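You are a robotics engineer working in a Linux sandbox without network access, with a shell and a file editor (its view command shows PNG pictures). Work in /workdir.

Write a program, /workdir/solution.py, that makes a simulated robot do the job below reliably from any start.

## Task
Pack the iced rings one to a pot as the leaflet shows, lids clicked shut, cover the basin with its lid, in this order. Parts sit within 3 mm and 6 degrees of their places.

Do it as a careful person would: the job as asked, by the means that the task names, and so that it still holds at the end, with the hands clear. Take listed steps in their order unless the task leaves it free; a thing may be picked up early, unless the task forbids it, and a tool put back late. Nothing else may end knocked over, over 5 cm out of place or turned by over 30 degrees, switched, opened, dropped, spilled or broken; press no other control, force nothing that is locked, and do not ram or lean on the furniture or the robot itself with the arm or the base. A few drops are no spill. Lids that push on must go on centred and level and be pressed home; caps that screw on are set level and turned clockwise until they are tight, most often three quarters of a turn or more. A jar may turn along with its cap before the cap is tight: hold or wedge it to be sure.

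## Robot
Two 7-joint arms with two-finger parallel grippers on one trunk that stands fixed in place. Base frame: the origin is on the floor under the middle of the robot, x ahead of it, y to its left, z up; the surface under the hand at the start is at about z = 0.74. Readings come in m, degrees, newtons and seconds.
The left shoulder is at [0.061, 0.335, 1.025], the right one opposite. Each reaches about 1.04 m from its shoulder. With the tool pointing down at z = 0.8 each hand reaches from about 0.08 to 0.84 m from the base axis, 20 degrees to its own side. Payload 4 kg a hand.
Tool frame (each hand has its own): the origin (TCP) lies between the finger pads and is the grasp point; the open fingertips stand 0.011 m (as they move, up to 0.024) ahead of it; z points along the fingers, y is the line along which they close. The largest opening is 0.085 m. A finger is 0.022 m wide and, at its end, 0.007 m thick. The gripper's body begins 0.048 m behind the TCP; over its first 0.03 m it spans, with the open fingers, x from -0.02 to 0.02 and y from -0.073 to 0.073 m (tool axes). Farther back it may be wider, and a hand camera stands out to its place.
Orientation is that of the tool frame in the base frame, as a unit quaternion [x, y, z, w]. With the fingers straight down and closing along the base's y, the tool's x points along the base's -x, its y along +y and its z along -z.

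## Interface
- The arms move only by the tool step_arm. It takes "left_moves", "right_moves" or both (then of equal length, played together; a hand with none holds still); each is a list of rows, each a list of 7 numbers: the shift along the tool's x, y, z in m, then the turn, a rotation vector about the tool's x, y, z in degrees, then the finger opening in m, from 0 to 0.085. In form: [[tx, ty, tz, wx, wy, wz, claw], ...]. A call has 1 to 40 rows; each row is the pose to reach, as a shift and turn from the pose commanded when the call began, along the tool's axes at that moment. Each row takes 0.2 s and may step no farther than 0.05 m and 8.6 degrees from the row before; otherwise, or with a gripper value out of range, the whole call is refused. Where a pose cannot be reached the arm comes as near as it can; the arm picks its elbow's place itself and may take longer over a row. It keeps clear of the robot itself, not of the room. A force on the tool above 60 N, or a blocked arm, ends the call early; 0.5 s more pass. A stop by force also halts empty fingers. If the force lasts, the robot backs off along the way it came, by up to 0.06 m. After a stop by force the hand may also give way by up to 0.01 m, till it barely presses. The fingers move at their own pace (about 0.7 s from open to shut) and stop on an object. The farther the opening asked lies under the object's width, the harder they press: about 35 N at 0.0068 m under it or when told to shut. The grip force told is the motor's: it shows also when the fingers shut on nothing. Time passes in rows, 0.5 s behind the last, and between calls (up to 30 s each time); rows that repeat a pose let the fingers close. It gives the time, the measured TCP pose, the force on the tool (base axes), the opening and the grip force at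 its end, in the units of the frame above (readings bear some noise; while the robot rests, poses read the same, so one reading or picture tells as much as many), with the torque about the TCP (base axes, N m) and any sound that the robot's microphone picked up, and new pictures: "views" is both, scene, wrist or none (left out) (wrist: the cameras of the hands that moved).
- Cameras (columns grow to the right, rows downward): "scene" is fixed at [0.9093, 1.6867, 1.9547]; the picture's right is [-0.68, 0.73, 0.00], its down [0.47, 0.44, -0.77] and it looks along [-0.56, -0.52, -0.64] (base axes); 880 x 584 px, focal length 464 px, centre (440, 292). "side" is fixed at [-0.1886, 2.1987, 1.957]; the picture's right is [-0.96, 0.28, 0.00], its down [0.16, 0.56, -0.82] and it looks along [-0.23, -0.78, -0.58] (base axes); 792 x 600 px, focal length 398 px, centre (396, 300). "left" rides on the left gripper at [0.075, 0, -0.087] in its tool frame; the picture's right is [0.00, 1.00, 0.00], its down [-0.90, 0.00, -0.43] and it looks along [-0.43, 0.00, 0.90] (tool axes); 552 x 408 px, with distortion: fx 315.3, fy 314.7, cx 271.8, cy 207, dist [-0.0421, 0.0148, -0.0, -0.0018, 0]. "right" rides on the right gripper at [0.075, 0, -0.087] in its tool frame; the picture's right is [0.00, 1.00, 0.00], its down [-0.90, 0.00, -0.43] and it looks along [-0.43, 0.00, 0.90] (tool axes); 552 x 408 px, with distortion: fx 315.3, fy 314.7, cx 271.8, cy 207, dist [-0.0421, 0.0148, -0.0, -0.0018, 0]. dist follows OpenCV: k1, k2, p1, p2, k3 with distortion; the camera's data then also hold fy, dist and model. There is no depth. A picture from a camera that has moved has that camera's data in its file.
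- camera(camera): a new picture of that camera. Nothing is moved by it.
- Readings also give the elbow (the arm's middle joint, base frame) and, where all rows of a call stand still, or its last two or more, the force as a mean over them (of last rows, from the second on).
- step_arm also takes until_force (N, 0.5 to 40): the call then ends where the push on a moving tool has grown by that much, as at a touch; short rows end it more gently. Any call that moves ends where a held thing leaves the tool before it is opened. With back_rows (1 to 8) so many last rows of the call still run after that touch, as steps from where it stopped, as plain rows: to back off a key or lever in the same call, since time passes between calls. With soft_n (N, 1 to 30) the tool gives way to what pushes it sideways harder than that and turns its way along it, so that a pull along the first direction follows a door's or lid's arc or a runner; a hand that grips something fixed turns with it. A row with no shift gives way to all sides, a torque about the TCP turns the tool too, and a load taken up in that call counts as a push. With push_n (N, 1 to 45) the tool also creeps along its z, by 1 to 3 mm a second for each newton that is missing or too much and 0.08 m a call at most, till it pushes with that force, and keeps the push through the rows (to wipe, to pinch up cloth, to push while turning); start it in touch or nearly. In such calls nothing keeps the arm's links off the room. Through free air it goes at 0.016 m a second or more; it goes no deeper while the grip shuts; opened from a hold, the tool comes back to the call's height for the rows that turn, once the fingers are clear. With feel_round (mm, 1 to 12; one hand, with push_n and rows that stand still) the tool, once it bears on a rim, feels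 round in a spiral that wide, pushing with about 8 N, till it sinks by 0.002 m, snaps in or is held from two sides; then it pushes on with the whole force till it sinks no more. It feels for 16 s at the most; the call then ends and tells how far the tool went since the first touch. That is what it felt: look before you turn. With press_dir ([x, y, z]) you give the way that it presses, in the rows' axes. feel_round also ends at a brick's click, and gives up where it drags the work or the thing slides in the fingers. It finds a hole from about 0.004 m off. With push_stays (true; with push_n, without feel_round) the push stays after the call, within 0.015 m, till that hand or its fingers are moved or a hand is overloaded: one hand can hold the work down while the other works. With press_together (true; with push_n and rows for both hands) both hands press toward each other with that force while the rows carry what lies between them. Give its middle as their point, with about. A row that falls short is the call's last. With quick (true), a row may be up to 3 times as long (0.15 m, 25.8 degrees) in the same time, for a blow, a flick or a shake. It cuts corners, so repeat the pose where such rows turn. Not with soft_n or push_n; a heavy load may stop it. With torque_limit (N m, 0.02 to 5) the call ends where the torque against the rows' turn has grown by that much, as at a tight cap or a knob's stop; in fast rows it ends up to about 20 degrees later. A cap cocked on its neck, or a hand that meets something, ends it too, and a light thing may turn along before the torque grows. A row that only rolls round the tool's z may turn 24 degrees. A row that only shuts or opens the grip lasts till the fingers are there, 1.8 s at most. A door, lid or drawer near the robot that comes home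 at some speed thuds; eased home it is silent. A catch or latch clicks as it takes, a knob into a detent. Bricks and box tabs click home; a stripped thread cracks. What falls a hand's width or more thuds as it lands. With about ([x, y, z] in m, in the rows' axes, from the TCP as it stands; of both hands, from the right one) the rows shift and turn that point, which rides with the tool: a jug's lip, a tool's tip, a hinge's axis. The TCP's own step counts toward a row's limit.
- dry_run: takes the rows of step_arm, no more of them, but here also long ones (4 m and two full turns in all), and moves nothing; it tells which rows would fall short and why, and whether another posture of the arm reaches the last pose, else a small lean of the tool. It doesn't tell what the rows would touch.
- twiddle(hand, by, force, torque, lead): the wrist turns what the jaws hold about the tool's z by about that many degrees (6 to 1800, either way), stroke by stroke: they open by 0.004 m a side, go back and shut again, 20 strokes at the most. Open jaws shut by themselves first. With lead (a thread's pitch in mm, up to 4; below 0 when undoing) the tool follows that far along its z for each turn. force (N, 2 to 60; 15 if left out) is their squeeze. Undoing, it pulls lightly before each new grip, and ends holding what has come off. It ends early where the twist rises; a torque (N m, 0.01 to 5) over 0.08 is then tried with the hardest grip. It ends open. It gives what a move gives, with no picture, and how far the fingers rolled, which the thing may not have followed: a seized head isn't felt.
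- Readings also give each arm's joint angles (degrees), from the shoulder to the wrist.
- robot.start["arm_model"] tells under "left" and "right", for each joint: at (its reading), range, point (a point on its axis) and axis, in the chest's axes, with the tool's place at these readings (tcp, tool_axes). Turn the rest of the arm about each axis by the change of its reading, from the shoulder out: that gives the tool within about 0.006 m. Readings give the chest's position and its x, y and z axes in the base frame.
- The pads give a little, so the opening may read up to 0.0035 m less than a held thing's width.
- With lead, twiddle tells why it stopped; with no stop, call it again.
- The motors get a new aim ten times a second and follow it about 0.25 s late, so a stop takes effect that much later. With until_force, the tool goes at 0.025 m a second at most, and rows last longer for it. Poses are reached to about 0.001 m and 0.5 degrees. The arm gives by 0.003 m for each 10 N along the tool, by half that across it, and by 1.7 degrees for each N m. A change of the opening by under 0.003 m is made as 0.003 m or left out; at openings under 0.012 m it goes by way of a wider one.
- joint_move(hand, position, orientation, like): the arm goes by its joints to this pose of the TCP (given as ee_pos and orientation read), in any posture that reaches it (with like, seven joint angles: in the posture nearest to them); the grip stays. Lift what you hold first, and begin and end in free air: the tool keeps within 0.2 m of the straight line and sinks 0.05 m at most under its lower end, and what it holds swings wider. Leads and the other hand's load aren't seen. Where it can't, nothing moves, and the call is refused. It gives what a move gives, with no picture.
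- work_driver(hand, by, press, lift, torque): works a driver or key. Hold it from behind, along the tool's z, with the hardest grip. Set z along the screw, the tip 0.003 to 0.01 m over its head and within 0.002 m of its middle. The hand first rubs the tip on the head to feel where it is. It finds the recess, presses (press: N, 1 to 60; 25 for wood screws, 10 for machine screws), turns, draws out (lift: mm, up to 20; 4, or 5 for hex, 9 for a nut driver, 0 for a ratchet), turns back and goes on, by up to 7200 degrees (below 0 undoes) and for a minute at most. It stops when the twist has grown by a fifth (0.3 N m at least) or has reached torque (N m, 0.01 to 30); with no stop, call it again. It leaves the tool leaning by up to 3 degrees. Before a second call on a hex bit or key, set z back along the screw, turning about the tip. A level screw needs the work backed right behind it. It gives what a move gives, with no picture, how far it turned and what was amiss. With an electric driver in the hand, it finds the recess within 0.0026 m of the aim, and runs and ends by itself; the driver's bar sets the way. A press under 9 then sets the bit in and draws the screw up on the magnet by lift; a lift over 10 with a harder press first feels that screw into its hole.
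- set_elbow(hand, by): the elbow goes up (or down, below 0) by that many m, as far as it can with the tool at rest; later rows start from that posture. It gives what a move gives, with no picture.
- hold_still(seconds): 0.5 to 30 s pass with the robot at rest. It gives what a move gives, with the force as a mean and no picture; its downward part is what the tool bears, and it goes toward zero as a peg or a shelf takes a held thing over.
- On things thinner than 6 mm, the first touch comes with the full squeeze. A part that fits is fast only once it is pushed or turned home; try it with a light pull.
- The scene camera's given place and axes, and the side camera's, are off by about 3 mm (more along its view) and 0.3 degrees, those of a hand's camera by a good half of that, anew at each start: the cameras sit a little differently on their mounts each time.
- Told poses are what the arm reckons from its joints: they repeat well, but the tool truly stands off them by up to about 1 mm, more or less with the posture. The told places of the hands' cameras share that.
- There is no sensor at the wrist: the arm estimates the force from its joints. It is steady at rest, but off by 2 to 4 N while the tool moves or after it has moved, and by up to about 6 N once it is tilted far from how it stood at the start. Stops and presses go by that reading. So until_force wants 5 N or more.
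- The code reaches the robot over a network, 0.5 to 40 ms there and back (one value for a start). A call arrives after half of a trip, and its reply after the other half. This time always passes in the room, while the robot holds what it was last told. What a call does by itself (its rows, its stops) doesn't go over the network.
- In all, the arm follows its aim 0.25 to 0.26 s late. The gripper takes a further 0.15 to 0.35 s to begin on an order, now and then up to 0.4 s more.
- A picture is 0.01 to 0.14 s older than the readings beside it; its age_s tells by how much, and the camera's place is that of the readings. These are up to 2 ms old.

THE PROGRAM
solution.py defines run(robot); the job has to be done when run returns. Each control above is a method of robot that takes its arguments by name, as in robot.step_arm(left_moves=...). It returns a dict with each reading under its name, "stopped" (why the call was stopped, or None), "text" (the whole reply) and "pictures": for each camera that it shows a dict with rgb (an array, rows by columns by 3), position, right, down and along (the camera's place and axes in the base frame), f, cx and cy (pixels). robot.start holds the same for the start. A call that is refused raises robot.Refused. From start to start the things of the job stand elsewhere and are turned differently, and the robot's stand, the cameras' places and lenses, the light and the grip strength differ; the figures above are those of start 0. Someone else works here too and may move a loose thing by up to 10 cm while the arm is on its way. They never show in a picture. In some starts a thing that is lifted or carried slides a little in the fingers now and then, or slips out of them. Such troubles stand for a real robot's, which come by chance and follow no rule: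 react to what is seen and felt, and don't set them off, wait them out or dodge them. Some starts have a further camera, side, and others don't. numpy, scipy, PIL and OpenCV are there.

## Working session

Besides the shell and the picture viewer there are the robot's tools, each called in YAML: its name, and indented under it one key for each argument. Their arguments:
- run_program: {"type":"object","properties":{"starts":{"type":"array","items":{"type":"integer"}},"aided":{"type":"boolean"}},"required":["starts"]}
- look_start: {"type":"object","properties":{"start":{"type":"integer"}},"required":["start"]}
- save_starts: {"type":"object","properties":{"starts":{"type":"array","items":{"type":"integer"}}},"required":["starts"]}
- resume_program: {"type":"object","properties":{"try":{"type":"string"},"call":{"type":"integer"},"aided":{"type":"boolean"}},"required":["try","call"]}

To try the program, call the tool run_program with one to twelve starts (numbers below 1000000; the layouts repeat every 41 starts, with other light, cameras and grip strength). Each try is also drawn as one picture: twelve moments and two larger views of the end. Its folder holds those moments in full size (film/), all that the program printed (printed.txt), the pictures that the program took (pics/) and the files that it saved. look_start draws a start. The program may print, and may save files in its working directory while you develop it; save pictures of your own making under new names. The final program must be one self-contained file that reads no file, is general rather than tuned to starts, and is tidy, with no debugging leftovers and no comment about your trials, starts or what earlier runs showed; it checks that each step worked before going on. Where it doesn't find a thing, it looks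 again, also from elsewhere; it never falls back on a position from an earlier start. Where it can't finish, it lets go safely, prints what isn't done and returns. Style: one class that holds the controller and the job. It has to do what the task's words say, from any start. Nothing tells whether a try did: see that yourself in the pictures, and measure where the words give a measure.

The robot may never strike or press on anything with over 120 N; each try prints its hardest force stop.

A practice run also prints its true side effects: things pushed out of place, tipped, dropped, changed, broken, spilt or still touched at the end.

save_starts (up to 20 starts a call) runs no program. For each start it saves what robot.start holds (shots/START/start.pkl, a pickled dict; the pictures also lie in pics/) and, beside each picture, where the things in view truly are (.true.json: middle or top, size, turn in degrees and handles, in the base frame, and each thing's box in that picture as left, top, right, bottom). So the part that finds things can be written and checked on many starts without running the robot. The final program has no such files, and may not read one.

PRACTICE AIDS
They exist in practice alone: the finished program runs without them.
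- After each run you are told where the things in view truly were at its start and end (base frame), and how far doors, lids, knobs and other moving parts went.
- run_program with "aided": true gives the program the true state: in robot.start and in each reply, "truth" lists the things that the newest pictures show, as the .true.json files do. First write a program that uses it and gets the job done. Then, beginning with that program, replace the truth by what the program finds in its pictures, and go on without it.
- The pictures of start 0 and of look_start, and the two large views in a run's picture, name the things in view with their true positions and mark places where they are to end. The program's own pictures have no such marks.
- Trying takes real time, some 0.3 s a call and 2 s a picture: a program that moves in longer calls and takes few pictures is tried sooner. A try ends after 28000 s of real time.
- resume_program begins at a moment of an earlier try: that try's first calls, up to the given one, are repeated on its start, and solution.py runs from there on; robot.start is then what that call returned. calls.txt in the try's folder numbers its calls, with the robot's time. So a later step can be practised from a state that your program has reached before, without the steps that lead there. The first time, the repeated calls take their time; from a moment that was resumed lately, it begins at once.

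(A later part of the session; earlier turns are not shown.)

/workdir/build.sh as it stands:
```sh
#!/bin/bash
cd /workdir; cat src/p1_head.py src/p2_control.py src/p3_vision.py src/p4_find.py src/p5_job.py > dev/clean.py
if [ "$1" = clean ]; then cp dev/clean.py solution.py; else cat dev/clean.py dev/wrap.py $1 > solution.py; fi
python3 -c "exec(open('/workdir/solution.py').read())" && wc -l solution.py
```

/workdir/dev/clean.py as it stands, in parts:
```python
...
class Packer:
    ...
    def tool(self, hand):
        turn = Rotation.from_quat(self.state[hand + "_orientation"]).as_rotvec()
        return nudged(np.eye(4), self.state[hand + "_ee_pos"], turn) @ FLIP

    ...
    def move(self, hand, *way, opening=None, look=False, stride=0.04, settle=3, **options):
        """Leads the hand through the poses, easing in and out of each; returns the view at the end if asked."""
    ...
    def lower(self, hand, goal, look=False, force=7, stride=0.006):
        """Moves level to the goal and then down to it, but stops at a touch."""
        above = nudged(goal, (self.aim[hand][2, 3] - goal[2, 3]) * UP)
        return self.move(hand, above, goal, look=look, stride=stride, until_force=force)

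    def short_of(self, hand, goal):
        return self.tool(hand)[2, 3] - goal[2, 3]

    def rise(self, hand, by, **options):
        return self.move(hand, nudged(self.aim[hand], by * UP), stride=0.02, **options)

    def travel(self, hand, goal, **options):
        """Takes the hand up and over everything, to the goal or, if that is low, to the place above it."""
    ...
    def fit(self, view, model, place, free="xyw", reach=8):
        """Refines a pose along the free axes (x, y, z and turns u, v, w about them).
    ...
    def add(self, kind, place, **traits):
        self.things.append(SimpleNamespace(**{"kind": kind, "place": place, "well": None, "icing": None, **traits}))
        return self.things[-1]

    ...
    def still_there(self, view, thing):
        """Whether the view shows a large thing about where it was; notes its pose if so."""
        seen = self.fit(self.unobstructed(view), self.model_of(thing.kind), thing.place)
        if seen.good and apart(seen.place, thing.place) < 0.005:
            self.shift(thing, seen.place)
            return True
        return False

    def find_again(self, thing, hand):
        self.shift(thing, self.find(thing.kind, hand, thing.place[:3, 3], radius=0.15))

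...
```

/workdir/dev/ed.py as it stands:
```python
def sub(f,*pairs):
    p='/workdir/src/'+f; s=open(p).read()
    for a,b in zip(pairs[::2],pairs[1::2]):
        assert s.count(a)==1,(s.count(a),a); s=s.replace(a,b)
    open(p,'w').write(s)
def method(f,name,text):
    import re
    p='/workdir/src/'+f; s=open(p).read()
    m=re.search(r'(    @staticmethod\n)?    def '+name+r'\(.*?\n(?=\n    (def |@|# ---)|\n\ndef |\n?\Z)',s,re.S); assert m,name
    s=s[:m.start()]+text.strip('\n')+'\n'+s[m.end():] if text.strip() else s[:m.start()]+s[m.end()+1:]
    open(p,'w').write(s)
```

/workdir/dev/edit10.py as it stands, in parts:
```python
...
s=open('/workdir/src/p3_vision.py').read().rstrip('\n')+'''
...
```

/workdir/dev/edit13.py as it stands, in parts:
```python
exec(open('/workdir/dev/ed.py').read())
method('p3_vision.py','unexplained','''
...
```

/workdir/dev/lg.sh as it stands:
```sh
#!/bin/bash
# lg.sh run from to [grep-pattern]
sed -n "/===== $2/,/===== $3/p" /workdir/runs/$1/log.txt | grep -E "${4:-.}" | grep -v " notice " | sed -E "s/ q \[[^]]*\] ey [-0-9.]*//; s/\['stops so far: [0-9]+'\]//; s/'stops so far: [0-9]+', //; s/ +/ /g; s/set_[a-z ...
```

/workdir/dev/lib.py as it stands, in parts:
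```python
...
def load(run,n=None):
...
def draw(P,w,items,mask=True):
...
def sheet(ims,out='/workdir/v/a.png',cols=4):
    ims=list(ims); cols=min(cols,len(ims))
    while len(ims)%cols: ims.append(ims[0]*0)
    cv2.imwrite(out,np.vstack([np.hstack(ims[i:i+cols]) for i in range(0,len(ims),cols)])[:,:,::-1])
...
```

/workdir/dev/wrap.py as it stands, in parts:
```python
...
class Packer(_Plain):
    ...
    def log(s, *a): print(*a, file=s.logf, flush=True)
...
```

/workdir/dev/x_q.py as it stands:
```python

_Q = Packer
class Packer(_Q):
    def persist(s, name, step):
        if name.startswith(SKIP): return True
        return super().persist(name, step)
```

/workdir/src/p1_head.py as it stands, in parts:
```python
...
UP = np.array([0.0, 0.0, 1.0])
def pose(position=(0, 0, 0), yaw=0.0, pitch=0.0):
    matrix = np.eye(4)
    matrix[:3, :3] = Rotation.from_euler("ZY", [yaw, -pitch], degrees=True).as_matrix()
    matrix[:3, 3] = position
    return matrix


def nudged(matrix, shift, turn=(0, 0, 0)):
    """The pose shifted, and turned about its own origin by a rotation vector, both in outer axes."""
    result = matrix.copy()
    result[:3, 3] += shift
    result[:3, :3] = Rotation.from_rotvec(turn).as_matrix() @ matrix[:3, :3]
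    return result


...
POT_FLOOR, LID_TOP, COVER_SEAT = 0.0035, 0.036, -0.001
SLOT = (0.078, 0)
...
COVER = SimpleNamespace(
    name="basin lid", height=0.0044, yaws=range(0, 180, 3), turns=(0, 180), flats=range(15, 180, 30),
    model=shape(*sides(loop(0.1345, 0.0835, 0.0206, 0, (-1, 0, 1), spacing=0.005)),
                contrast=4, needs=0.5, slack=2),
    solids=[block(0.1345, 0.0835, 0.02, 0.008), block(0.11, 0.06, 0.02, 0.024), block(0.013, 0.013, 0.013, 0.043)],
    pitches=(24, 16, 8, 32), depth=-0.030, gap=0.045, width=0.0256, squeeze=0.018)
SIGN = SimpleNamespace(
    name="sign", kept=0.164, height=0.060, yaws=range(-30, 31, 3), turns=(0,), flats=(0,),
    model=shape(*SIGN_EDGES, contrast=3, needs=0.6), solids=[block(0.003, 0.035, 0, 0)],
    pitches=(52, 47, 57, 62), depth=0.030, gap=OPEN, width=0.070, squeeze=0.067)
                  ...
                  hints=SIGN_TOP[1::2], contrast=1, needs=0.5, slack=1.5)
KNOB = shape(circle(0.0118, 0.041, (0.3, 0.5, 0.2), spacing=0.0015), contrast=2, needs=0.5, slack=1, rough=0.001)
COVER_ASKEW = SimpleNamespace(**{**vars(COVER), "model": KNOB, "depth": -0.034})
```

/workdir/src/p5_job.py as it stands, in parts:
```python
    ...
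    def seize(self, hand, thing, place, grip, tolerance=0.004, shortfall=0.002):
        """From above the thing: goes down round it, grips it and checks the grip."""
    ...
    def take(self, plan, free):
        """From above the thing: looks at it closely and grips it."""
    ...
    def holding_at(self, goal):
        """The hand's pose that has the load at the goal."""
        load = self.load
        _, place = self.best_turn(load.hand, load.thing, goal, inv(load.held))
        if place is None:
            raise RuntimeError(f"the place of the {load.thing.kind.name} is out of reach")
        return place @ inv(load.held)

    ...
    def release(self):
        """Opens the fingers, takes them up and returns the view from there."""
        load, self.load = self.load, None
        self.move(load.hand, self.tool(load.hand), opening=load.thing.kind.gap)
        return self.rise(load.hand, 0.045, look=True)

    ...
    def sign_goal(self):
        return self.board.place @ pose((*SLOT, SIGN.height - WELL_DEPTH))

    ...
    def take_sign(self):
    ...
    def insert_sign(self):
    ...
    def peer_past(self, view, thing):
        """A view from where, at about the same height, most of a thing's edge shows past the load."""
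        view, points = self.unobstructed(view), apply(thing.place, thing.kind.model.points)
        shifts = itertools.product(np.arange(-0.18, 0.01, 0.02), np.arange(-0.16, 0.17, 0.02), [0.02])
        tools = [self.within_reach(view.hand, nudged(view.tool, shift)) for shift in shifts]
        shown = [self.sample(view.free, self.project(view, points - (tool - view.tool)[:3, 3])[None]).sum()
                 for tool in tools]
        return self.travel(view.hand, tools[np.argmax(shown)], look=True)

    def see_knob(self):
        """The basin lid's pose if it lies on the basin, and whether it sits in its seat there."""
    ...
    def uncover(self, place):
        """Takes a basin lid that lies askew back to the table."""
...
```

View /workdir/v/a.png

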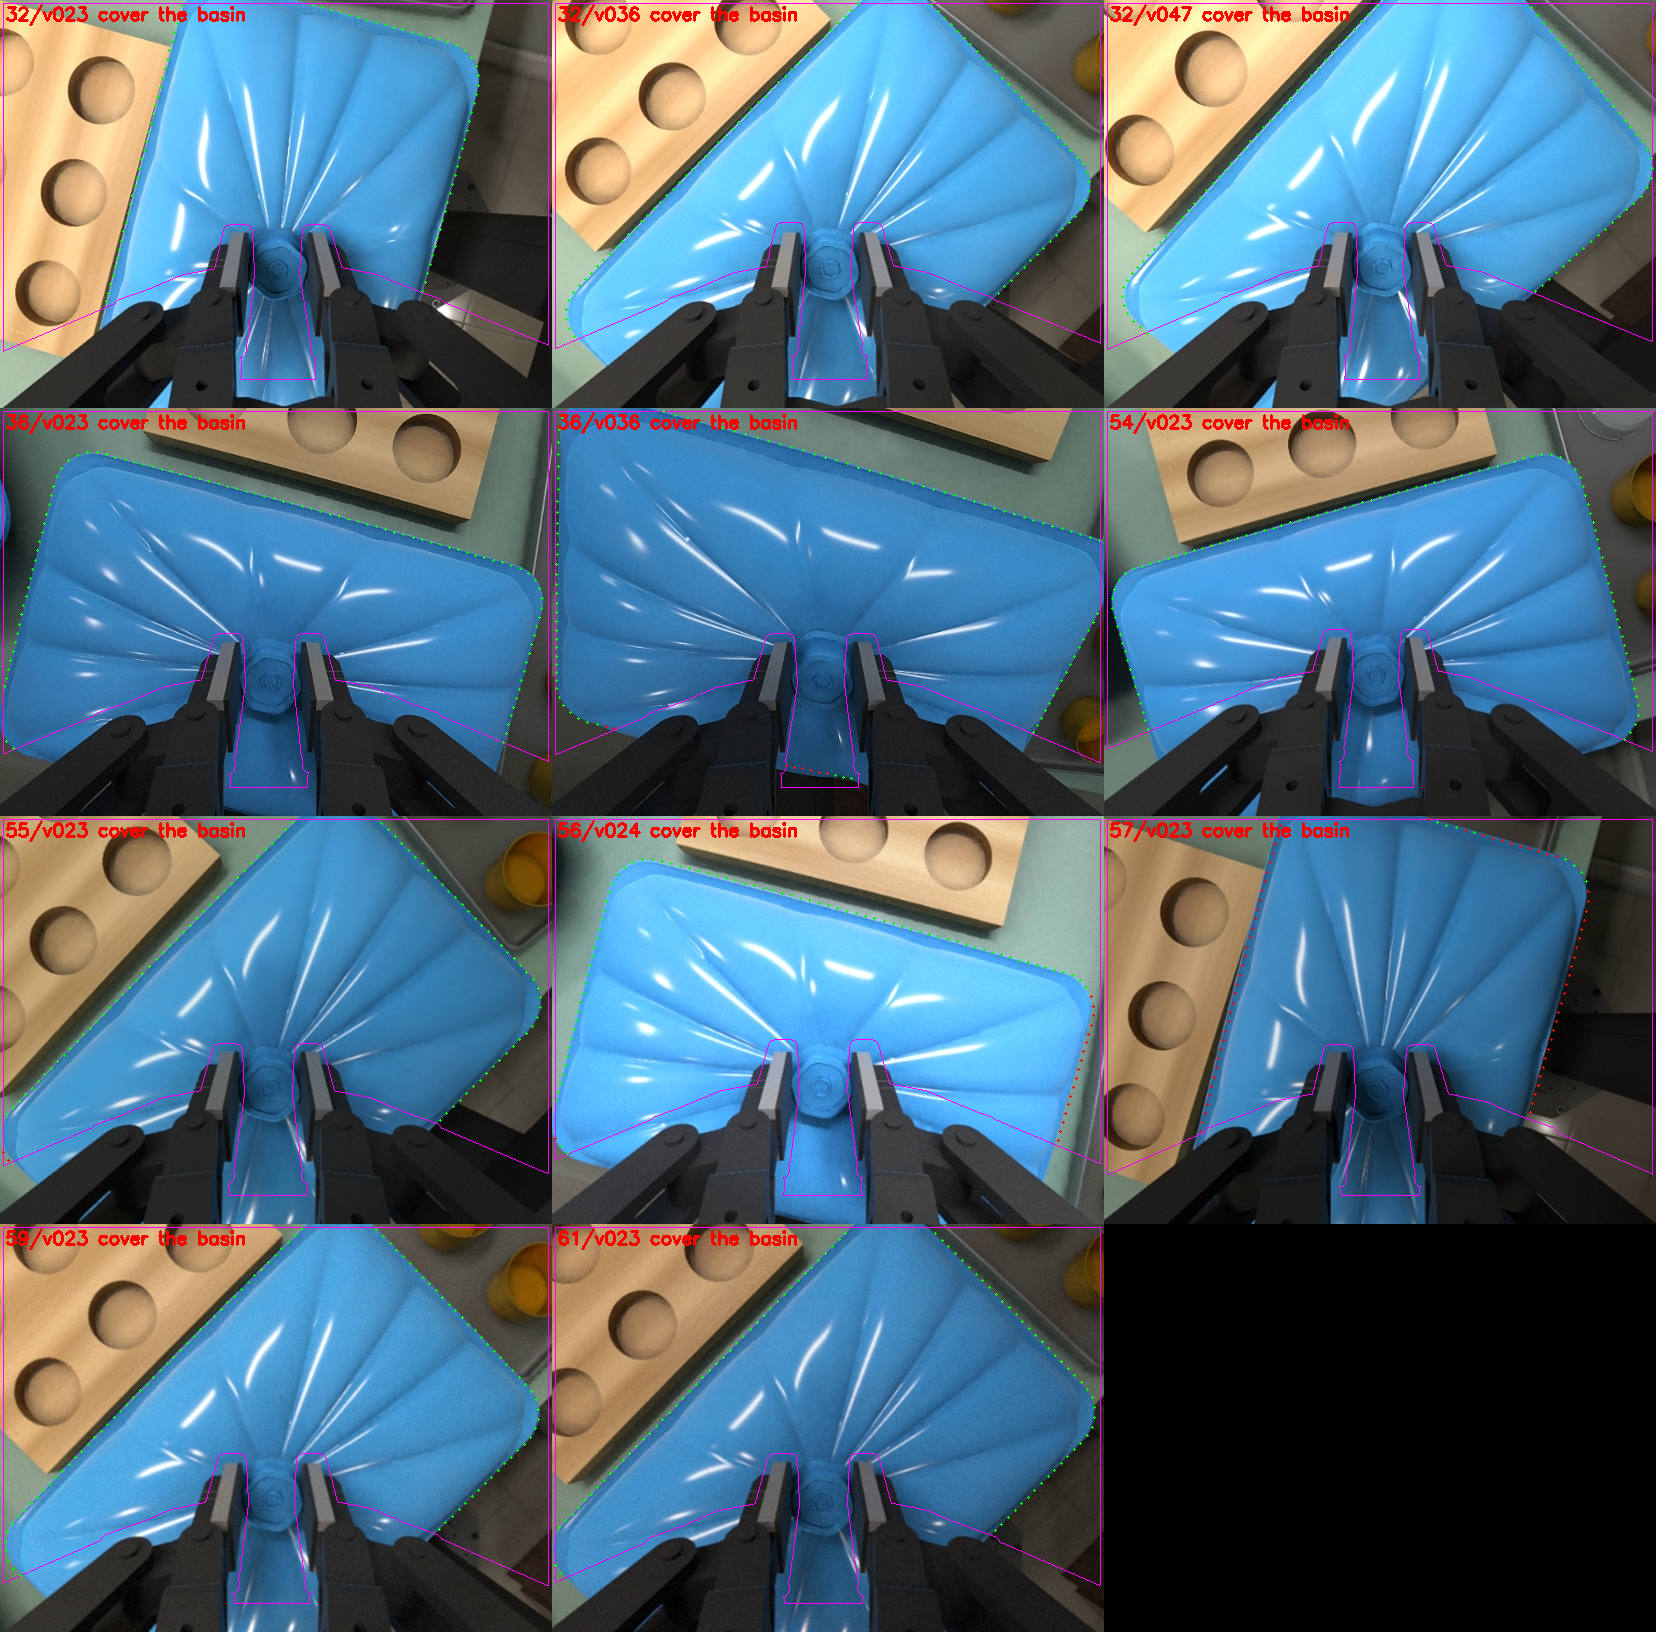

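```bash
cd /workdir && cat > dev/c9.py <<'EOF'
exec(open('/workdir/dev/lib.py').read())
ims=[]
for r,n in (('026_start32',24),('026_start32',25),('026_start32',38),('026_start36',24),('026_start36',25),('026_start57',24),('026_start57',25),('026_start32',49),('026_start36',38)):
    P,w=load(r,n); T=w.tool@P.load.held
    ims.append(draw(P,w,[(COVER.model,T)]))
sheet(ims[:12],cols=3)
EOF
python3 dev/c9.py; for s in 32 36 57; do sed -n '/===== cover/,/!!!!/p' runs/026_start$s/log.txt | grep -E "^ *[0-9]+\.[0-9] l" | tail -7| cut -c1-210; done
```

```text
 189.9 l set_cover>take>take>seize n3 p [0.4586 0.0382 0.8007] y-75 pi24 e [0.3 0.  0.3] 0.2 F [0.8, -2.5, 4.2] w 0.0256 25.4 q [ -1  44 -38 114  30  14  22] ey 0.34 
 192.0 l set_cover>take>travel n8 p [0.4588 0.0386 0.8782] y-75 pi24 e [ 0.4  0.4 -0.5] 0.3 F [0.3, -0.4, 2.1] w 0.0256 25.8 q [ -8  38 -49 110  24  27  25] ey 0.37 
 197.2 l set_cover>travel n23 p [0.6176 0.4193 0.8785] y19 pi24 e [-1.4  0.2 -0.2] 0.4 F [2.2, -0.4, 1.1] w 0.0256 25.8 q [ -7  31   0 104  14  22 -24] ey 0.36 
 199.2 l set_cover>peer_past>travel n7 p [0.5773 0.4794 0.8984] y19 pi24 e [-0.3  0.1 -0.1] 0.0 F [0.1, -1.1, 1.9] w 0.0256 25.6 q [-20  27  -6 108  12  22 -14] ey 0.4 
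 201.2 l set_cover>travel n7 p [0.6182 0.4197 0.8782] y19 pi24 e [-0.4  0.5 -0.5] 0.2 F [1.1, 0.2, 1.6] w 0.0256 25.5 q [ -6  32   0 104  14  22 -24] ey 0.36 
 203.6 l set_cover>lower n9 p [0.6189 0.4194 0.8597] y19 pi24 e [0.3 0.2 0. ] 0.2 F [1.3, 0.6, 1.7] w 0.0256 25.6 q [ -6  33   1 104  14  19 -25] ey 0.36 
 205.8 l set_cover>lower n14 p [0.6189 0.4191 0.8553] y18 pi24 e [ 0.3 -0.1  7.6] 0.3 F [-0.1, 0.6, 3.5] w 0.0256 25.8 q [ -6  34   1 105  14  18 -24] ey 0.36 ["stopped in row 9 (left hand): the force on the to
 186.3 l set_cover>take>take>seize n3 p [0.5567 0.0831 0.801 ] y15 pi24 e [ 0.3 -0.9  0.6] 0.2 F [0.3, 1.5, 4.6] w 0.0255 43.7 q [ 36  42  -1 102  44  28 -90] ey 0.17 
 188.4 l set_cover>take>travel n8 p [0.5564 0.0837 0.8786] y15 pi24 e [-0.1  0.1 -0.4] 0.1 F [-0.4, 0.7, -1.7] w 0.0255 44.3 q [ 32  34  -7  98  38  38 -80] ey 0.21 
 192.7 l set_cover>travel n18 p [0.6457 0.4205 0.8787] y-39 pi24 e [-0.3  0.1 -0.3] 0.3 F [-1.2, -0.7, 1.5] w 0.0255 43.5 q [-51  56 -62  86  40  48  26] ey 0.6 
 194.7 l set_cover>peer_past>travel n7 p [0.5855 0.4209 0.8982] y-39 pi24 e [-0.2  0.4 -0.5] 0.0 F [2.7, 0.5, 0.6] w 0.0255 44.2 q [-58  50 -65  97  37  45  26] ey 0.6 
 196.7 l set_cover>travel n7 p [0.6453 0.42   0.8785] y-39 pi24 e [-0.7 -0.2 -0.5] 0.3 F [-0.7, 1.8, 0.3] w 0.0255 43.6 q [-50  55 -61  86  38  47  27] ey 0.6 
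 199.1 l set_cover>lower n9 p [0.6463 0.4204 0.8601] y-39 pi24 e [0.3 0.2 0.1] 0.3 F [-1.3, 1.9, 0.7] w 0.0255 44.0 q [-50  56 -59  87  39  45  27] ey 0.6 
 201.2 l set_cover>lower n14 p [0.6462 0.42   0.8575] y-40 pi24 e [ 0.2 -0.2  9.5] 0.2 F [-1.5, 1.7, 1.7] w 0.0255 43.9 q [-50  56 -59  87  40  44  27] ey 0.6 ["stopped in row 8 (left hand): the force on the to
 184.9 l set_cover>take>take>seize n3 p [0.5097 0.088  0.8011] y-75 pi24 e [0.  0.  0.7] 0.1 F [-0.3, 0.4, 2.3] w 0.0257 27.9 q [-10  47 -40 108  23  21  38] ey 0.39 
 187.0 l set_cover>take>travel n8 p [0.5094 0.0879 0.879 ] y-75 pi24 e [-0.3 -0.1 -0.1] 0.1 F [0.5, 2.4, 1.5] w 0.0257 28.4 q [-15  40 -48 104  18  32  39] ey 0.41 
 193.6 l set_cover>travel n30 p [0.5788 0.4194 0.8792] y53 pi24 e [-0.2 -0.7  0.1] 0.4 F [-1.2, 3.6, 0.1] w 0.0257 28.0 q [ 23  34  33 104   2  30 -52] ey 0.24 
 195.5 l set_cover>peer_past>travel n7 p [0.5191 0.4395 0.8992] y53 pi24 e [0.3 0.1 0. ] 0.0 F [1.0, 3.0, 1.7] w 0.0257 28.1 q [ 25  26  36 114   5  27 -51] ey 0.26 
 197.5 l set_cover>travel n7 p [0.5789 0.4194 0.8789] y53 pi24 e [ 0.1 -0.2 -0.2] 0.2 F [0.9, 1.3, 1.5] w 0.0257 28.5 q [ 24  34  33 104   2  30 -52] ey 0.24 
 199.8 l set_cover>lower n9 p [0.5791 0.4198 0.8604] y53 pi24 e [0.3 0.2 0.3] 0.2 F [2.0, 2.7, -0.4] w 0.0257 27.9 q [ 23  36  32 105   1  28 -53] ey 0.24 
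 201.8 l set_cover>lower n14 p [0.5793 0.4197 0.8579] y53 pi24 e [0.5 0.1 9.8] 0.2 F [1.9, 2.7, 1.2] w 0.0257 28.3 q [ 23  36  32 105   1  27 -53] ey 0.24 ["stopped in row 8 (left hand): the force on the tool c
```

View /workdir/v/a.png

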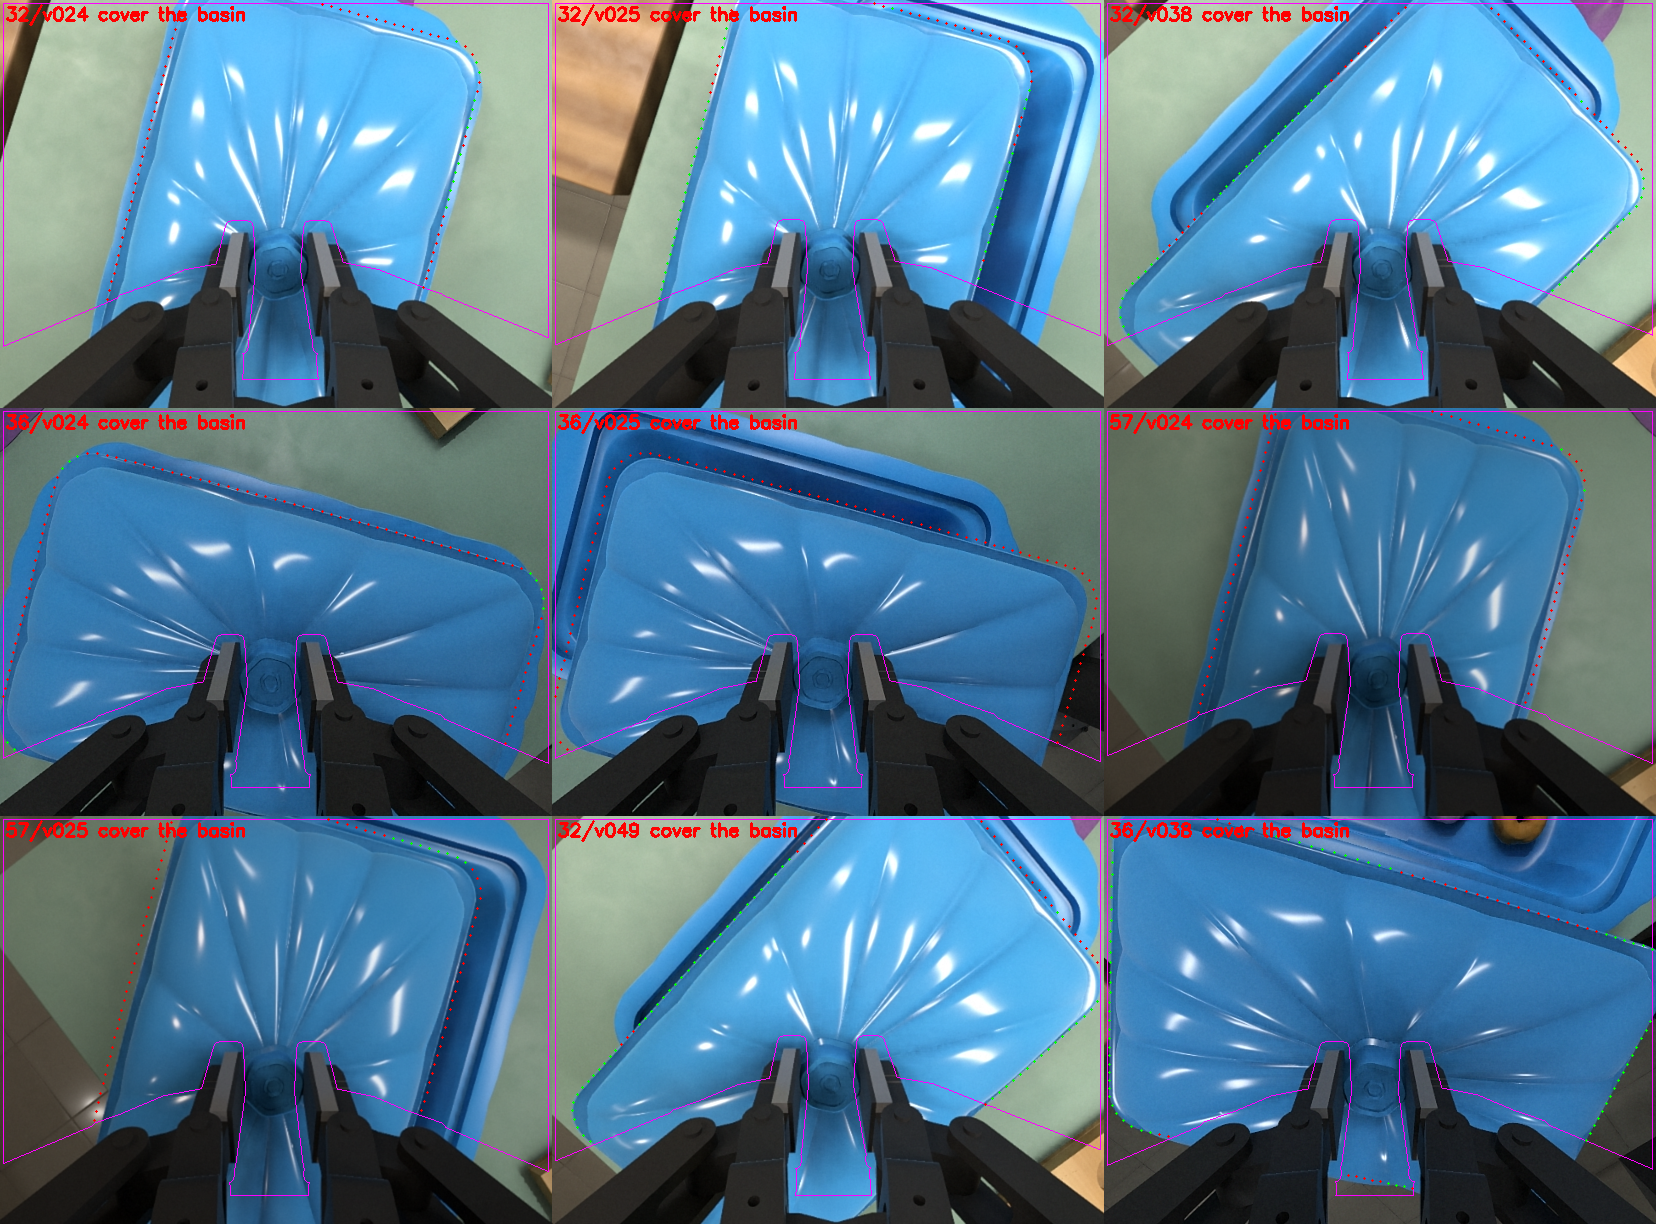

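```bash
cd /workdir && grep -h "COVER_ASKEW see_knob ok" runs/02[0-6]_*/log.txt | awk '{print $6}' | sort -n | uniq -c | tr '\n' ' '; echo; for d in runs/02[0-6]_*; do tac $d/log.txt | sed -n '/===== clear/,/view/p' | grep "COVER_ASKEW" | head -1 | awk '{printf "%s ", $6}'; done; echo
python3 - <<'EOF'
exec(open('/workdir/dev/ed.py').read())
method('p5_job.py','set_cover','''
    def lower_cover(self):
        """Lowers the basin lid into its seat, after a look at how it hangs from where it hides the basin."""
        load, hand, seat = self.load, self.load.hand, nudged(self.basin.place, COVER_SEAT * UP)
        for _ in range(3):
            view = self.travel(hand, nudged(self.holding_at(seat), 0.11 * UP), stride=0.02, look=True)
            seen = self.fit(view, COVER.model, view.tool @ load.held, "xyzuvw", reach=24)
            if seen.overall > 0.7 * seen.shown:
                load.held = inv(view.tool) @ seen.place
            tool = self.holding_at(seat)
            self.lower(hand, nudged(tool, 0.008 * UP))
            self.lower(hand, nudged(tool, -0.004 * UP), stride=0.002)
            if abs(self.short_of(hand, tool)) < 0.002:
                return
        raise RuntimeError("the basin lid does not sink into its seat")

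    def set_cover(self):
        askew = self.see_knob()[0] if self.setbacks else None
        if askew is not None:
            self.uncover(askew)
        self.find_again(self.basin, "left")
        self.find_again(self.cover, "left")
        plan = self.plan([self.cover], self.basin.place, "left")
        hand = plan.hand
        view = self.travel(hand, nudged(plan.place @ plan.grip, 0.12 * UP), opening=COVER.gap, look=True)
        if not self.still_there(view, self.cover):
            raise RuntimeError("the basin lid is not where it was")
        self.take(plan, "xyw")
        view = self.travel(hand, self.holding_at(self.basin.place), stride=0.02, look=True)
        if not self.still_there(self.peer_past(view, self.basin), self.basin):
            raise RuntimeError("the basin is not where it was")
        self.lower_cover()
        self.release()
        if not self.see_knob()[1]:
            raise RuntimeError("the basin lid does not sit in its seat")
''')
sub('p5_job.py','return self.travel(view.hand, tools[np.argmax(shown)], look=True)','return self.travel(view.hand, tools[np.argmax(shown)], stride=0.02, look=True)')
sub('p1_head.py','spacing=0.0015), contrast=2, needs=0.5, slack=1, rough=0.001)','spacing=0.0015), contrast=2, needs=0.7, slack=1, rough=0.001)')
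EOF
cat > dev/x_p.py <<'EOF'
SKIP=("set pot","fill","shut")
_R = Packer
class Packer(_R):
    def set_sign(s):
        s.take_sign(); 
        for i in range(14):
            s.insert_sign(); h = s.load.hand; mode = i % 2
            if mode: s.move(h, nudged(s.tool(h), 0.0012 * UP))
            v = s.release()
            t = [t for t in v.truth if t['name'] == 'flavour sign'][0]; g = s.sign_goal()
            s.log("AFTER", mode, t['tilt'], round((t['centre'][0] - g[0, 3]) * 1e3, 1))
            lean = 0 if t['tilt'] < 3 else 4.5 if t['centre'][0] < g[0, 3] else -4.5
            place = g @ pose((0, 0, -0.055), pitch=lean) @ pose((0, 0, 0.055))
            if i == 13: break
            grip = s.grip(SIGN, 52, 0)
            s.seize(h, s.add(SIGN, place), place, grip); s.rise(h, 0.025)
        s.add(SIGN, s.sign_goal(), well=SLOT)
EOF
./build.sh "dev/x_q.py dev/x_p.py"
```

```text
      2 0.50       4 0.52       6 0.54       4 0.56       6 0.58       2 0.60       2 0.62       1 0.77       1 0.79       1 0.81       1 0.83       2 0.85       2 0.88       2 0.90       2 0.92       4 0.94       5 0.96       3 0.98      18 1.00 
1.00 1.00 1.00 1.00 1.00 1.00 0.96 0.90 0.92 1.00 0.90 1.00 0.83 1.00 0.94 1.00 0.85 1.00 0.96 0.77 1.00 1.00 0.94 1.00 0.98 1.00 0.88 0.98 0.98 0.83 0.81 0.94 
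1382 solution.py
```

run_program:
  starts: [32,57,36,61]
  aided: true

```text
start 32: the program ran to its end; ended at 577 s after 184 calls; force stops 0; side effects: none; picture: runs/027_start32/film.png
truly, at the start (base frame, m): filling board middle [0.665, 0.041, 0.748], turned -91.0 degrees; biscuit pot middle [0.397, -0.216, 0.756], turned 130.0 degrees; iced ring middle [0.652, 0.392, 0.75], turned -87.0 degrees; biscuit pot middle [0.412, -0.316, 0.756], turned 128.0 degrees; iced ring middle [0.544, 0.446, 0.75], turned -37.0 degrees; biscuit pot middle [0.441, -0.389, 0.756], turned -82.0 degrees; iced ring middle [0.6, 0.389, 0.75], turned 13.0 degrees; biscuit pot middle [0.496, -0.208, 0.756], turned -82.0 degrees; iced ring middle [0.7, 0.455, 0.75], turned 63.0 degrees; biscuit pot middle [0.508, -0.293, 0.756], turned -82.0 degrees; iced ring middle [0.548, 0.386, 0.75], turned 113.0 degrees; biscuit pot middle [0.519, -0.378, 0.756], turned -82.0 degrees; iced ring middle [0.648, 0.452, 0.75], turned 163.0 degrees; flavour sign middle [0.727, -0.263, 0.774], turned -82.0 degrees; pot lid middle [0.574, -0.197, 0.752], turned -82.0 degrees; pot lid middle [0.586, -0.282, 0.752], turned -82.0 degrees
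truly, at the end (base frame, m): filling board middle [0.665, 0.041, 0.748], turned -91.0 degrees; biscuit pot middle [0.397, -0.216, 0.756], turned 130.0 degrees; iced ring middle [0.652, 0.392, 0.75], turned -87.0 degrees; biscuit pot middle [0.412, -0.316, 0.756], turned 128.0 degrees; biscuit pot middle [0.441, -0.389, 0.756], turned -82.0 degrees; iced ring middle [0.6, 0.389, 0.75], turned 13.0 degrees; biscuit pot middle [0.496, -0.208, 0.756], turned -82.0 degrees; biscuit pot middle [0.508, -0.293, 0.756], turned -82.0 degrees; iced ring middle [0.548, 0.386, 0.75], turned 113.0 degrees; biscuit pot middle [0.519, -0.378, 0.756], turned -82.0 degrees; flavour sign middle [0.743, 0.041, 0.777], turned -91.0 degrees; pot lid middle [0.574, -0.197, 0.752], turned -82.0 degrees; pot lid middle [0.586, -0.282, 0.752], turned -82.0 degrees; pot lid middle [0.597, -0.368, 0.752], turned -82.0 degrees; pot lid middle [0.653, -0.187, 0.752], turned -82.0 degrees; pot lid middle [0.664, -0.272, 0.752], turned -82.0 degrees
The job is done.

start 57: the program ran to its end; ended at 562 s after 183 calls; force stops 0; side effects: none; picture: runs/027_start57/film.png
truly, at the start (base frame, m): filling board middle [0.72, 0.096, 0.748], turned -93.0 degrees; biscuit pot middle [0.453, -0.142, 0.756], turned 55.0 degrees; iced ring middle [0.541, 0.432, 0.75], turned 128.0 degrees; biscuit pot middle [0.475, -0.225, 0.756], turned -91.0 degrees; iced ring middle [0.66, 0.449, 0.75], turned 178.0 degrees; biscuit pot middle [0.473, -0.311, 0.756], turned -91.0 degrees; iced ring middle [0.582, 0.464, 0.75], turned -132.0 degrees; biscuit pot middle [0.556, -0.141, 0.756], turned -91.0 degrees; iced ring middle [0.537, 0.352, 0.75], turned -82.0 degrees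; biscuit pot middle [0.554, -0.226, 0.756], turned -91.0 degrees; iced ring middle [0.623, 0.496, 0.75], turned -32.0 degrees; biscuit pot middle [0.552, -0.312, 0.756], turned -91.0 degrees; iced ring middle [0.578, 0.384, 0.75], turned 18.0 degrees; flavour sign middle [0.775, -0.231, 0.774], turned -91.0 degrees; pot lid middle [0.635, -0.142, 0.752], turned -91.0 degrees; pot lid middle [0.633, -0.228, 0.752], turned -91.0 degrees
truly, at the end (base frame, m): filling board middle [0.72, 0.096, 0.748], turned -93.0 degrees; biscuit pot middle [0.453, -0.142, 0.756], turned 55.0 degrees; biscuit pot middle [0.475, -0.225, 0.756], turned -91.0 degrees; iced ring middle [0.66, 0.449, 0.75], turned 178.0 degrees; biscuit pot middle [0.473, -0.311, 0.756], turned -91.0 degrees; biscuit pot middle [0.556, -0.141, 0.756], turned -91.0 degrees; iced ring middle [0.537, 0.352, 0.75], turned -82.0 degrees; biscuit pot middle [0.554, -0.226, 0.756], turned -91.0 degrees; biscuit pot middle [0.552, -0.312, 0.756], turned -91.0 degrees; iced ring middle [0.578, 0.384, 0.75], turned 18.0 degrees; flavour sign middle [0.799, 0.092, 0.777], turned -93.0 degrees; pot lid middle [0.635, -0.142, 0.752], turned -91.0 degrees; pot lid middle [0.633, -0.228, 0.752], turned -91.0 degrees; pot lid middle [0.631, -0.314, 0.752], turned -91.0 degrees; pot lid middle [0.714, -0.144, 0.752], turned -91.0 degrees; pot lid middle [0.712, -0.23, 0.752], turned -91.0 degrees
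The job is done.

start 36: the program ran to its end; ended at 398 s after 140 calls; force stops 0; side effects: none; picture: runs/027_start36/film.png
truly, at the start (base frame, m): filling board middle [0.78, 0.091, 0.748], turned -90.0 degrees; biscuit pot middle [0.514, -0.166, 0.756], turned -83.0 degrees; iced ring middle [0.609, 0.428, 0.75], turned 125.0 degrees; biscuit pot middle [0.524, -0.251, 0.756], turned -83.0 degrees; iced ring middle [0.729, 0.439, 0.75], turned 175.0 degrees; biscuit pot middle [0.512, -0.343, 0.756], turned 82.0 degrees; iced ring middle [0.652, 0.458, 0.75], turned -135.0 degrees; biscuit pot middle [0.592, -0.156, 0.756], turned -83.0 degrees; iced ring middle [0.602, 0.349, 0.75], turned -85.0 degrees; biscuit pot middle [0.603, -0.242, 0.756], turned -83.0 degrees; iced ring middle [0.694, 0.488, 0.75], turned -35.0 degrees; biscuit pot middle [0.603, -0.341, 0.756], turned 129.0 degrees; iced ring middle [0.644, 0.379, 0.75], turned 15.0 degrees; flavour sign middle [0.822, -0.215, 0.774], turned -83.0 degrees; pot lid middle [0.671, -0.147, 0.752], turned -83.0 degrees; pot lid middle [0.681, -0.232, 0.752], turned -83.0 degrees
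truly, at the end (base frame, m): filling board middle [0.78, 0.091, 0.748], turned -90.0 degrees; biscuit pot middle [0.514, -0.166, 0.756], turned -83.0 degrees; iced ring middle [0.609, 0.428, 0.75], turned 125.0 degrees; biscuit pot middle [0.524, -0.251, 0.756], turned -83.0 degrees; iced ring middle [0.729, 0.439, 0.75], turned 175.0 degrees; biscuit pot middle [0.512, -0.343, 0.756], turned 82.0 degrees; iced ring middle [0.652, 0.458, 0.75], turned -135.0 degrees; biscuit pot middle [0.592, -0.156, 0.756], turned -83.0 degrees; iced ring middle [0.602, 0.349, 0.75], turned -85.0 degrees; biscuit pot middle [0.603, -0.242, 0.756], turned -83.0 degrees; iced ring middle [0.694, 0.488, 0.75], turned -35.0 degrees; biscuit pot middle [0.603, -0.341, 0.756], turned 129.0 degrees; iced ring middle [0.644, 0.379, 0.75], turned 15.0 degrees; flavour sign middle [0.795, 0.093, 0.787], turned -89.0 degrees; pot lid middle [0.671, -0.147, 0.752], turned -83.0 degrees; pot lid middle [0.681, -0.232, 0.752], turned -83.0 degrees
set the sign up: the load has left the fingers
set the sign up: the sign is not to be seen
set the sign up: the sign is not to be seen
set the sign up: the sign is not to be seen
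set the sign up: the sign is not to be seen
set the sign up: the sign is not to be seen
set the sign up: the sign is not to be seen
set the sign up: the sign is not to be seen
set the sign up: the sign is not to be seen
Not done: set the sign up, cover the basin.

start 61: the program ran to its end; ended at 579 s after 187 calls; force stops 0; side effects: none; picture: runs/027_start61/film.png
truly, at the start (base frame, m): filling board middle [0.776, 0.004, 0.748], turned -90.0 degrees; biscuit pot middle [0.51, -0.265, 0.756], turned -87.0 degrees; iced ring middle [0.66, 0.329, 0.75], turned -118.0 degrees; biscuit pot middle [0.514, -0.351, 0.756], turned -87.0 degrees; iced ring middle [0.597, 0.431, 0.75], turned -68.0 degrees; biscuit pot middle [0.519, -0.437, 0.756], turned -87.0 degrees; iced ring middle [0.614, 0.354, 0.75], turned -18.0 degrees; biscuit pot middle [0.589, -0.261, 0.756], turned -87.0 degrees; iced ring middle [0.734, 0.357, 0.75], turned 32.0 degrees; biscuit pot middle [0.593, -0.347, 0.756], turned -87.0 degrees; iced ring middle [0.568, 0.379, 0.75], turned 82.0 degrees; biscuit pot middle [0.598, -0.433, 0.756], turned -87.0 degrees; iced ring middle [0.688, 0.382, 0.75], turned 132.0 degrees; flavour sign middle [0.814, -0.336, 0.774], turned -87.0 degrees; pot lid middle [0.668, -0.257, 0.752], turned -87.0 degrees; pot lid middle [0.672, -0.343, 0.752], turned -87.0 degrees
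truly, at the end (base frame, m): filling board middle [0.776, 0.004, 0.748], turned -90.0 degrees; biscuit pot middle [0.51, -0.265, 0.756], turned -87.0 degrees; iced ring middle [0.66, 0.329, 0.75], turned -118.0 degrees; biscuit pot middle [0.514, -0.351, 0.756], turned -87.0 degrees; iced ring middle [0.597, 0.431, 0.75], turned -68.0 degrees; biscuit pot middle [0.519, -0.437, 0.756], turned -87.0 degrees; iced ring middle [0.614, 0.354, 0.75], turned -18.0 degrees; biscuit pot middle [0.589, -0.261, 0.756], turned -87.0 degrees; iced ring middle [0.734, 0.357, 0.75], turned 32.0 degrees; biscuit pot middle [0.593, -0.347, 0.756], turned -87.0 degrees; iced ring middle [0.568, 0.379, 0.75], turned 82.0 degrees; biscuit pot middle [0.598, -0.433, 0.756], turned -87.0 degrees; iced ring middle [0.688, 0.382, 0.75], turned 132.0 degrees; flavour sign middle [0.854, 0.004, 0.777], turned -90.0 degrees; pot lid middle [0.668, -0.257, 0.752], turned -87.0 degrees; pot lid middle [0.672, -0.343, 0.752], turned -87.0 degrees
The job is done.
```

```bash
cd /workdir && for s in 32 57 36 61; do grep AFTER runs/027_start$s/log.txt | awk '{printf "%s:%s(%s) ",$2,$3,$4}'; echo; W=150 dev/lg.sh 027_start$s "cover the" "clear" "lower_cover|!!!!|see_knob"; done;  W=170 dev/lg.sh 027_start36 "set the sign" "clear" | grep -B12 -m1 '!!!!'
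```

```text
0:0(-0.4) 1:0(-0.2) 0:0(-0.3) 1:0(-0.2) 0:5(-2.3) 1:0(-0.1) 0:2(-1.0) 1:0(-0.1) 0:0(-0.0) 1:0(0.0) 0:0(-0.2) 1:0(-1.2) 0:5(-1.9) 1:0(0.3) 
 557.5 l lower_cover>travel n12 p [0.618 0.4189 0.9612] y18 pi24 e [-0. -0.2 -0.4] 0.1 F [1.7, -1.2, 0.9] w 0.0256 25.7 
 fit COVER lower_cover ok sup 0.82 sh 0.47 [0.6207 0.4205 0.9044] y3.1 d [-1.3 0.4 -0.7] 
 564.5 l lower_cover>lower n31 p [0.6194 0.4179 0.8604] y19 pi24 e [ 0.1 -0.3 0.2] 0.3 F [2.2, -0.9, 0.5] w 0.0256 25.4 
 567.9 l lower_cover>lower n14 p [0.6195 0.4184 0.8514] y19 pi24 e [0.2 0.2 3.2] 0.3 F [1.4, 0.6, 6.4] w 0.0256 25.8 
 574.6 l see_knob>overlook>travel n11 p [0.5635 0.4195 1.0502] y-0 pi24 e [-0.3 -0.8 0.3] 0.5 F [2.6, -1.1, 2.0] w 0.0847 0.0 
 fit BASIN see_knob ok sup 1.00 sh 1.00 [0.6227 0.4205 0.7964] y3.4 d [0.7 0.2 0. ] 
 fit COVER_ASKEW see_knob ok sup 0.98 sh 1.00 [0.622 0.4192 0.7954] y3.5 d [ 0.1 -1.1 0. ] 
0:0(-0.2) 1:0(-0.3) 0:0(-0.5) 1:0(-0.4) 0:0(-0.1) 1:0(-0.0) 0:0(-0.1) 1:0(0.2) 0:6(3.2) 1:0(-0.8) 0:0(0.6) 1:0(0.2) 0:0(0.4) 1:3(1.2) 
 542.1 l lower_cover>travel n13 p [0.5785 0.42 0.9616] y53 pi24 e [-0.6 0.4 -0.4] 0.3 F [0.4, 2.2, 0.4] w 0.0257 28.2 
 fit COVER lower_cover ok sup 1.00 sh 0.47 [0.5808 0.4221 0.9021] y38.1 d [ 0.1 -0.7 -2.9] 
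 549.0 l lower_cover>lower n30 p [0.5793 0.4206 0.8629] y53 pi24 e [ 0.2 0.6 -0. ] 0.4 F [1.6, 0.8, 1.4] w 0.0257 28.4 
 552.3 l lower_cover>lower n14 p [0.5795 0.4197 0.8542] y53 pi24 e [ 0.4 -0.3 3.3] 0.2 F [1.0, 2.4, 7.4] w 0.0257 28.1 
 559.7 l see_knob>overlook>travel n15 p [0.5224 0.4224 1.0497] y-0 pi24 e [-0.7 -0.1 -0.2] 0.3 F [-0.4, 3.4, 0.5] w 0.0846 0.0 
 fit BASIN see_knob ok sup 1.00 sh 1.00 [0.5816 0.4229 0.7964] y38.1 d [0.4 0.4 0. ] 
 fit COVER_ASKEW see_knob ok sup 0.90 sh 1.00 [0.5824 0.4214 0.7954] y38.1 d [ 1.2 -1.1 0. ] 
0:7(-3.4) 1:0(-0.5) 0:0(-0.4) 1:0(-0.4) 0:0(-0.2) 
0:0(-0.1) 1:0(-0.3) 0:5(-2.3) 1:0(-0.2) 0:0(-0.2) 1:0(-0.2) 0:0(0.1) 1:0(-0.1) 0:0(0.1) 1:0(0.0) 0:2(-1.0) 1:0(0.1) 0:0(0.0) 1:0(-0.1) 
 559.9 l lower_cover>travel n11 p [0.6482 0.3669 0.962 ] y16 pi24 e [-0.2 -0.1 0.1] 0.2 F [2.1, 0.2, -2.6] w 0.0256 25.0 
 fit COVER lower_cover ok sup 0.98 sh 0.55 [0.6519 0.3678 0.9055] y-28.4 d [-0. -0.3 -0. ] 
 567.0 l lower_cover>lower n31 p [0.6483 0.3679 0.8595] y17 pi24 e [-0.2 0.7 -0.4] 0.2 F [2.9, -0.1, -3.8] w 0.0256 25.3 
 569.9 l lower_cover>lower n14 p [0.6489 0.3665 0.852 ] y17 pi24 e [ 0.4 -0.7 4.1] 0.2 F [3.9, 0.2, -1.4] w 0.0256 25.3 ["stopped in row 12 (left hand
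 576.4 l see_knob>overlook>travel n11 p [0.5939 0.3681 1.05 ] y-0 pi24 e [-0.1 0. 0.1] 0.2 F [3.1, -0.3, -3.2] w 0.0848 0.1 
 fit BASIN see_knob ok sup 1.00 sh 1.00 [0.6523 0.3683 0.7964] y151.8 d [0.2 0.2 0. ] 
 fit COVER_ASKEW see_knob ok sup 0.92 sh 1.00 [0.6528 0.3675 0.7954] y151.8 d [ 0.7 -0.5 0. ] 
 view 28
 see_sign [0.0002 0.0001 0.0002] [-0. -0.0021 -0.0014]
 fit SLOT_ALONE aim_sign ok sup 1.00 sh 0.52 [0.7802 0.0913 0.757 ] y0.4 d [ 0.2 -0.2 0. ] 
 250.6 r insert_sign>lower n20 p [0.852 0.092 0.7952] y0 pi52 e [-0.1 0.3 1.7] 0.3 F [0.4, 0.9, 1.7] w 0.0699 12.9 
 251.9 r release n4 p [0.852 0.0916 0.7946] y0 pi52 e [ 0. -0.4 -0.6] 0.4 F [0.6, 0.6, -2.9] w 0.0853 0.1 
 253.9 r release>rise n7 p [0.8522 0.0922 0.8394] y0 pi52 e [ 0.2 0.4 -0.6] 0.2 F [-1.1, 0.6, -1.1] w 0.0853 0.1 
 view 29
AFTER 0 0 -0.2
 257.7 r seize>lower n16 p [0.852 0.0918 0.7961] y1 pi52 e [-0.2 0. 0.5] 0.2 F [-0.4, -0.1, 0.6] w 0.0853 0.1 
 259.3 r seize n3 p [0.852 0.0918 0.7961] y1 pi52 e [-0.1 0. 0.3] 0.1 F [-0.2, 0.1, 0.8] w 0.0699 12.7 
 260.8 r rise n5 p [0.8521 0.0917 0.8205] y1 pi52 e [ 0. -0.1 -0.4] 0.1 F [-0.3, 0.8, -2.0] w 0.0699 13.1 
 262.8 r insert_sign>travel n9 p [0.7915 0.0919 0.867 ] y1 pi52 e [-0.5 0.1 -0.1] 0.2 F [-0.6, 0.6, -0.8] w 0.0667 0.1 ['stopped in row 9 (right hand): the held thing lef
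!!!! RuntimeError('the load has left the fingers')
```

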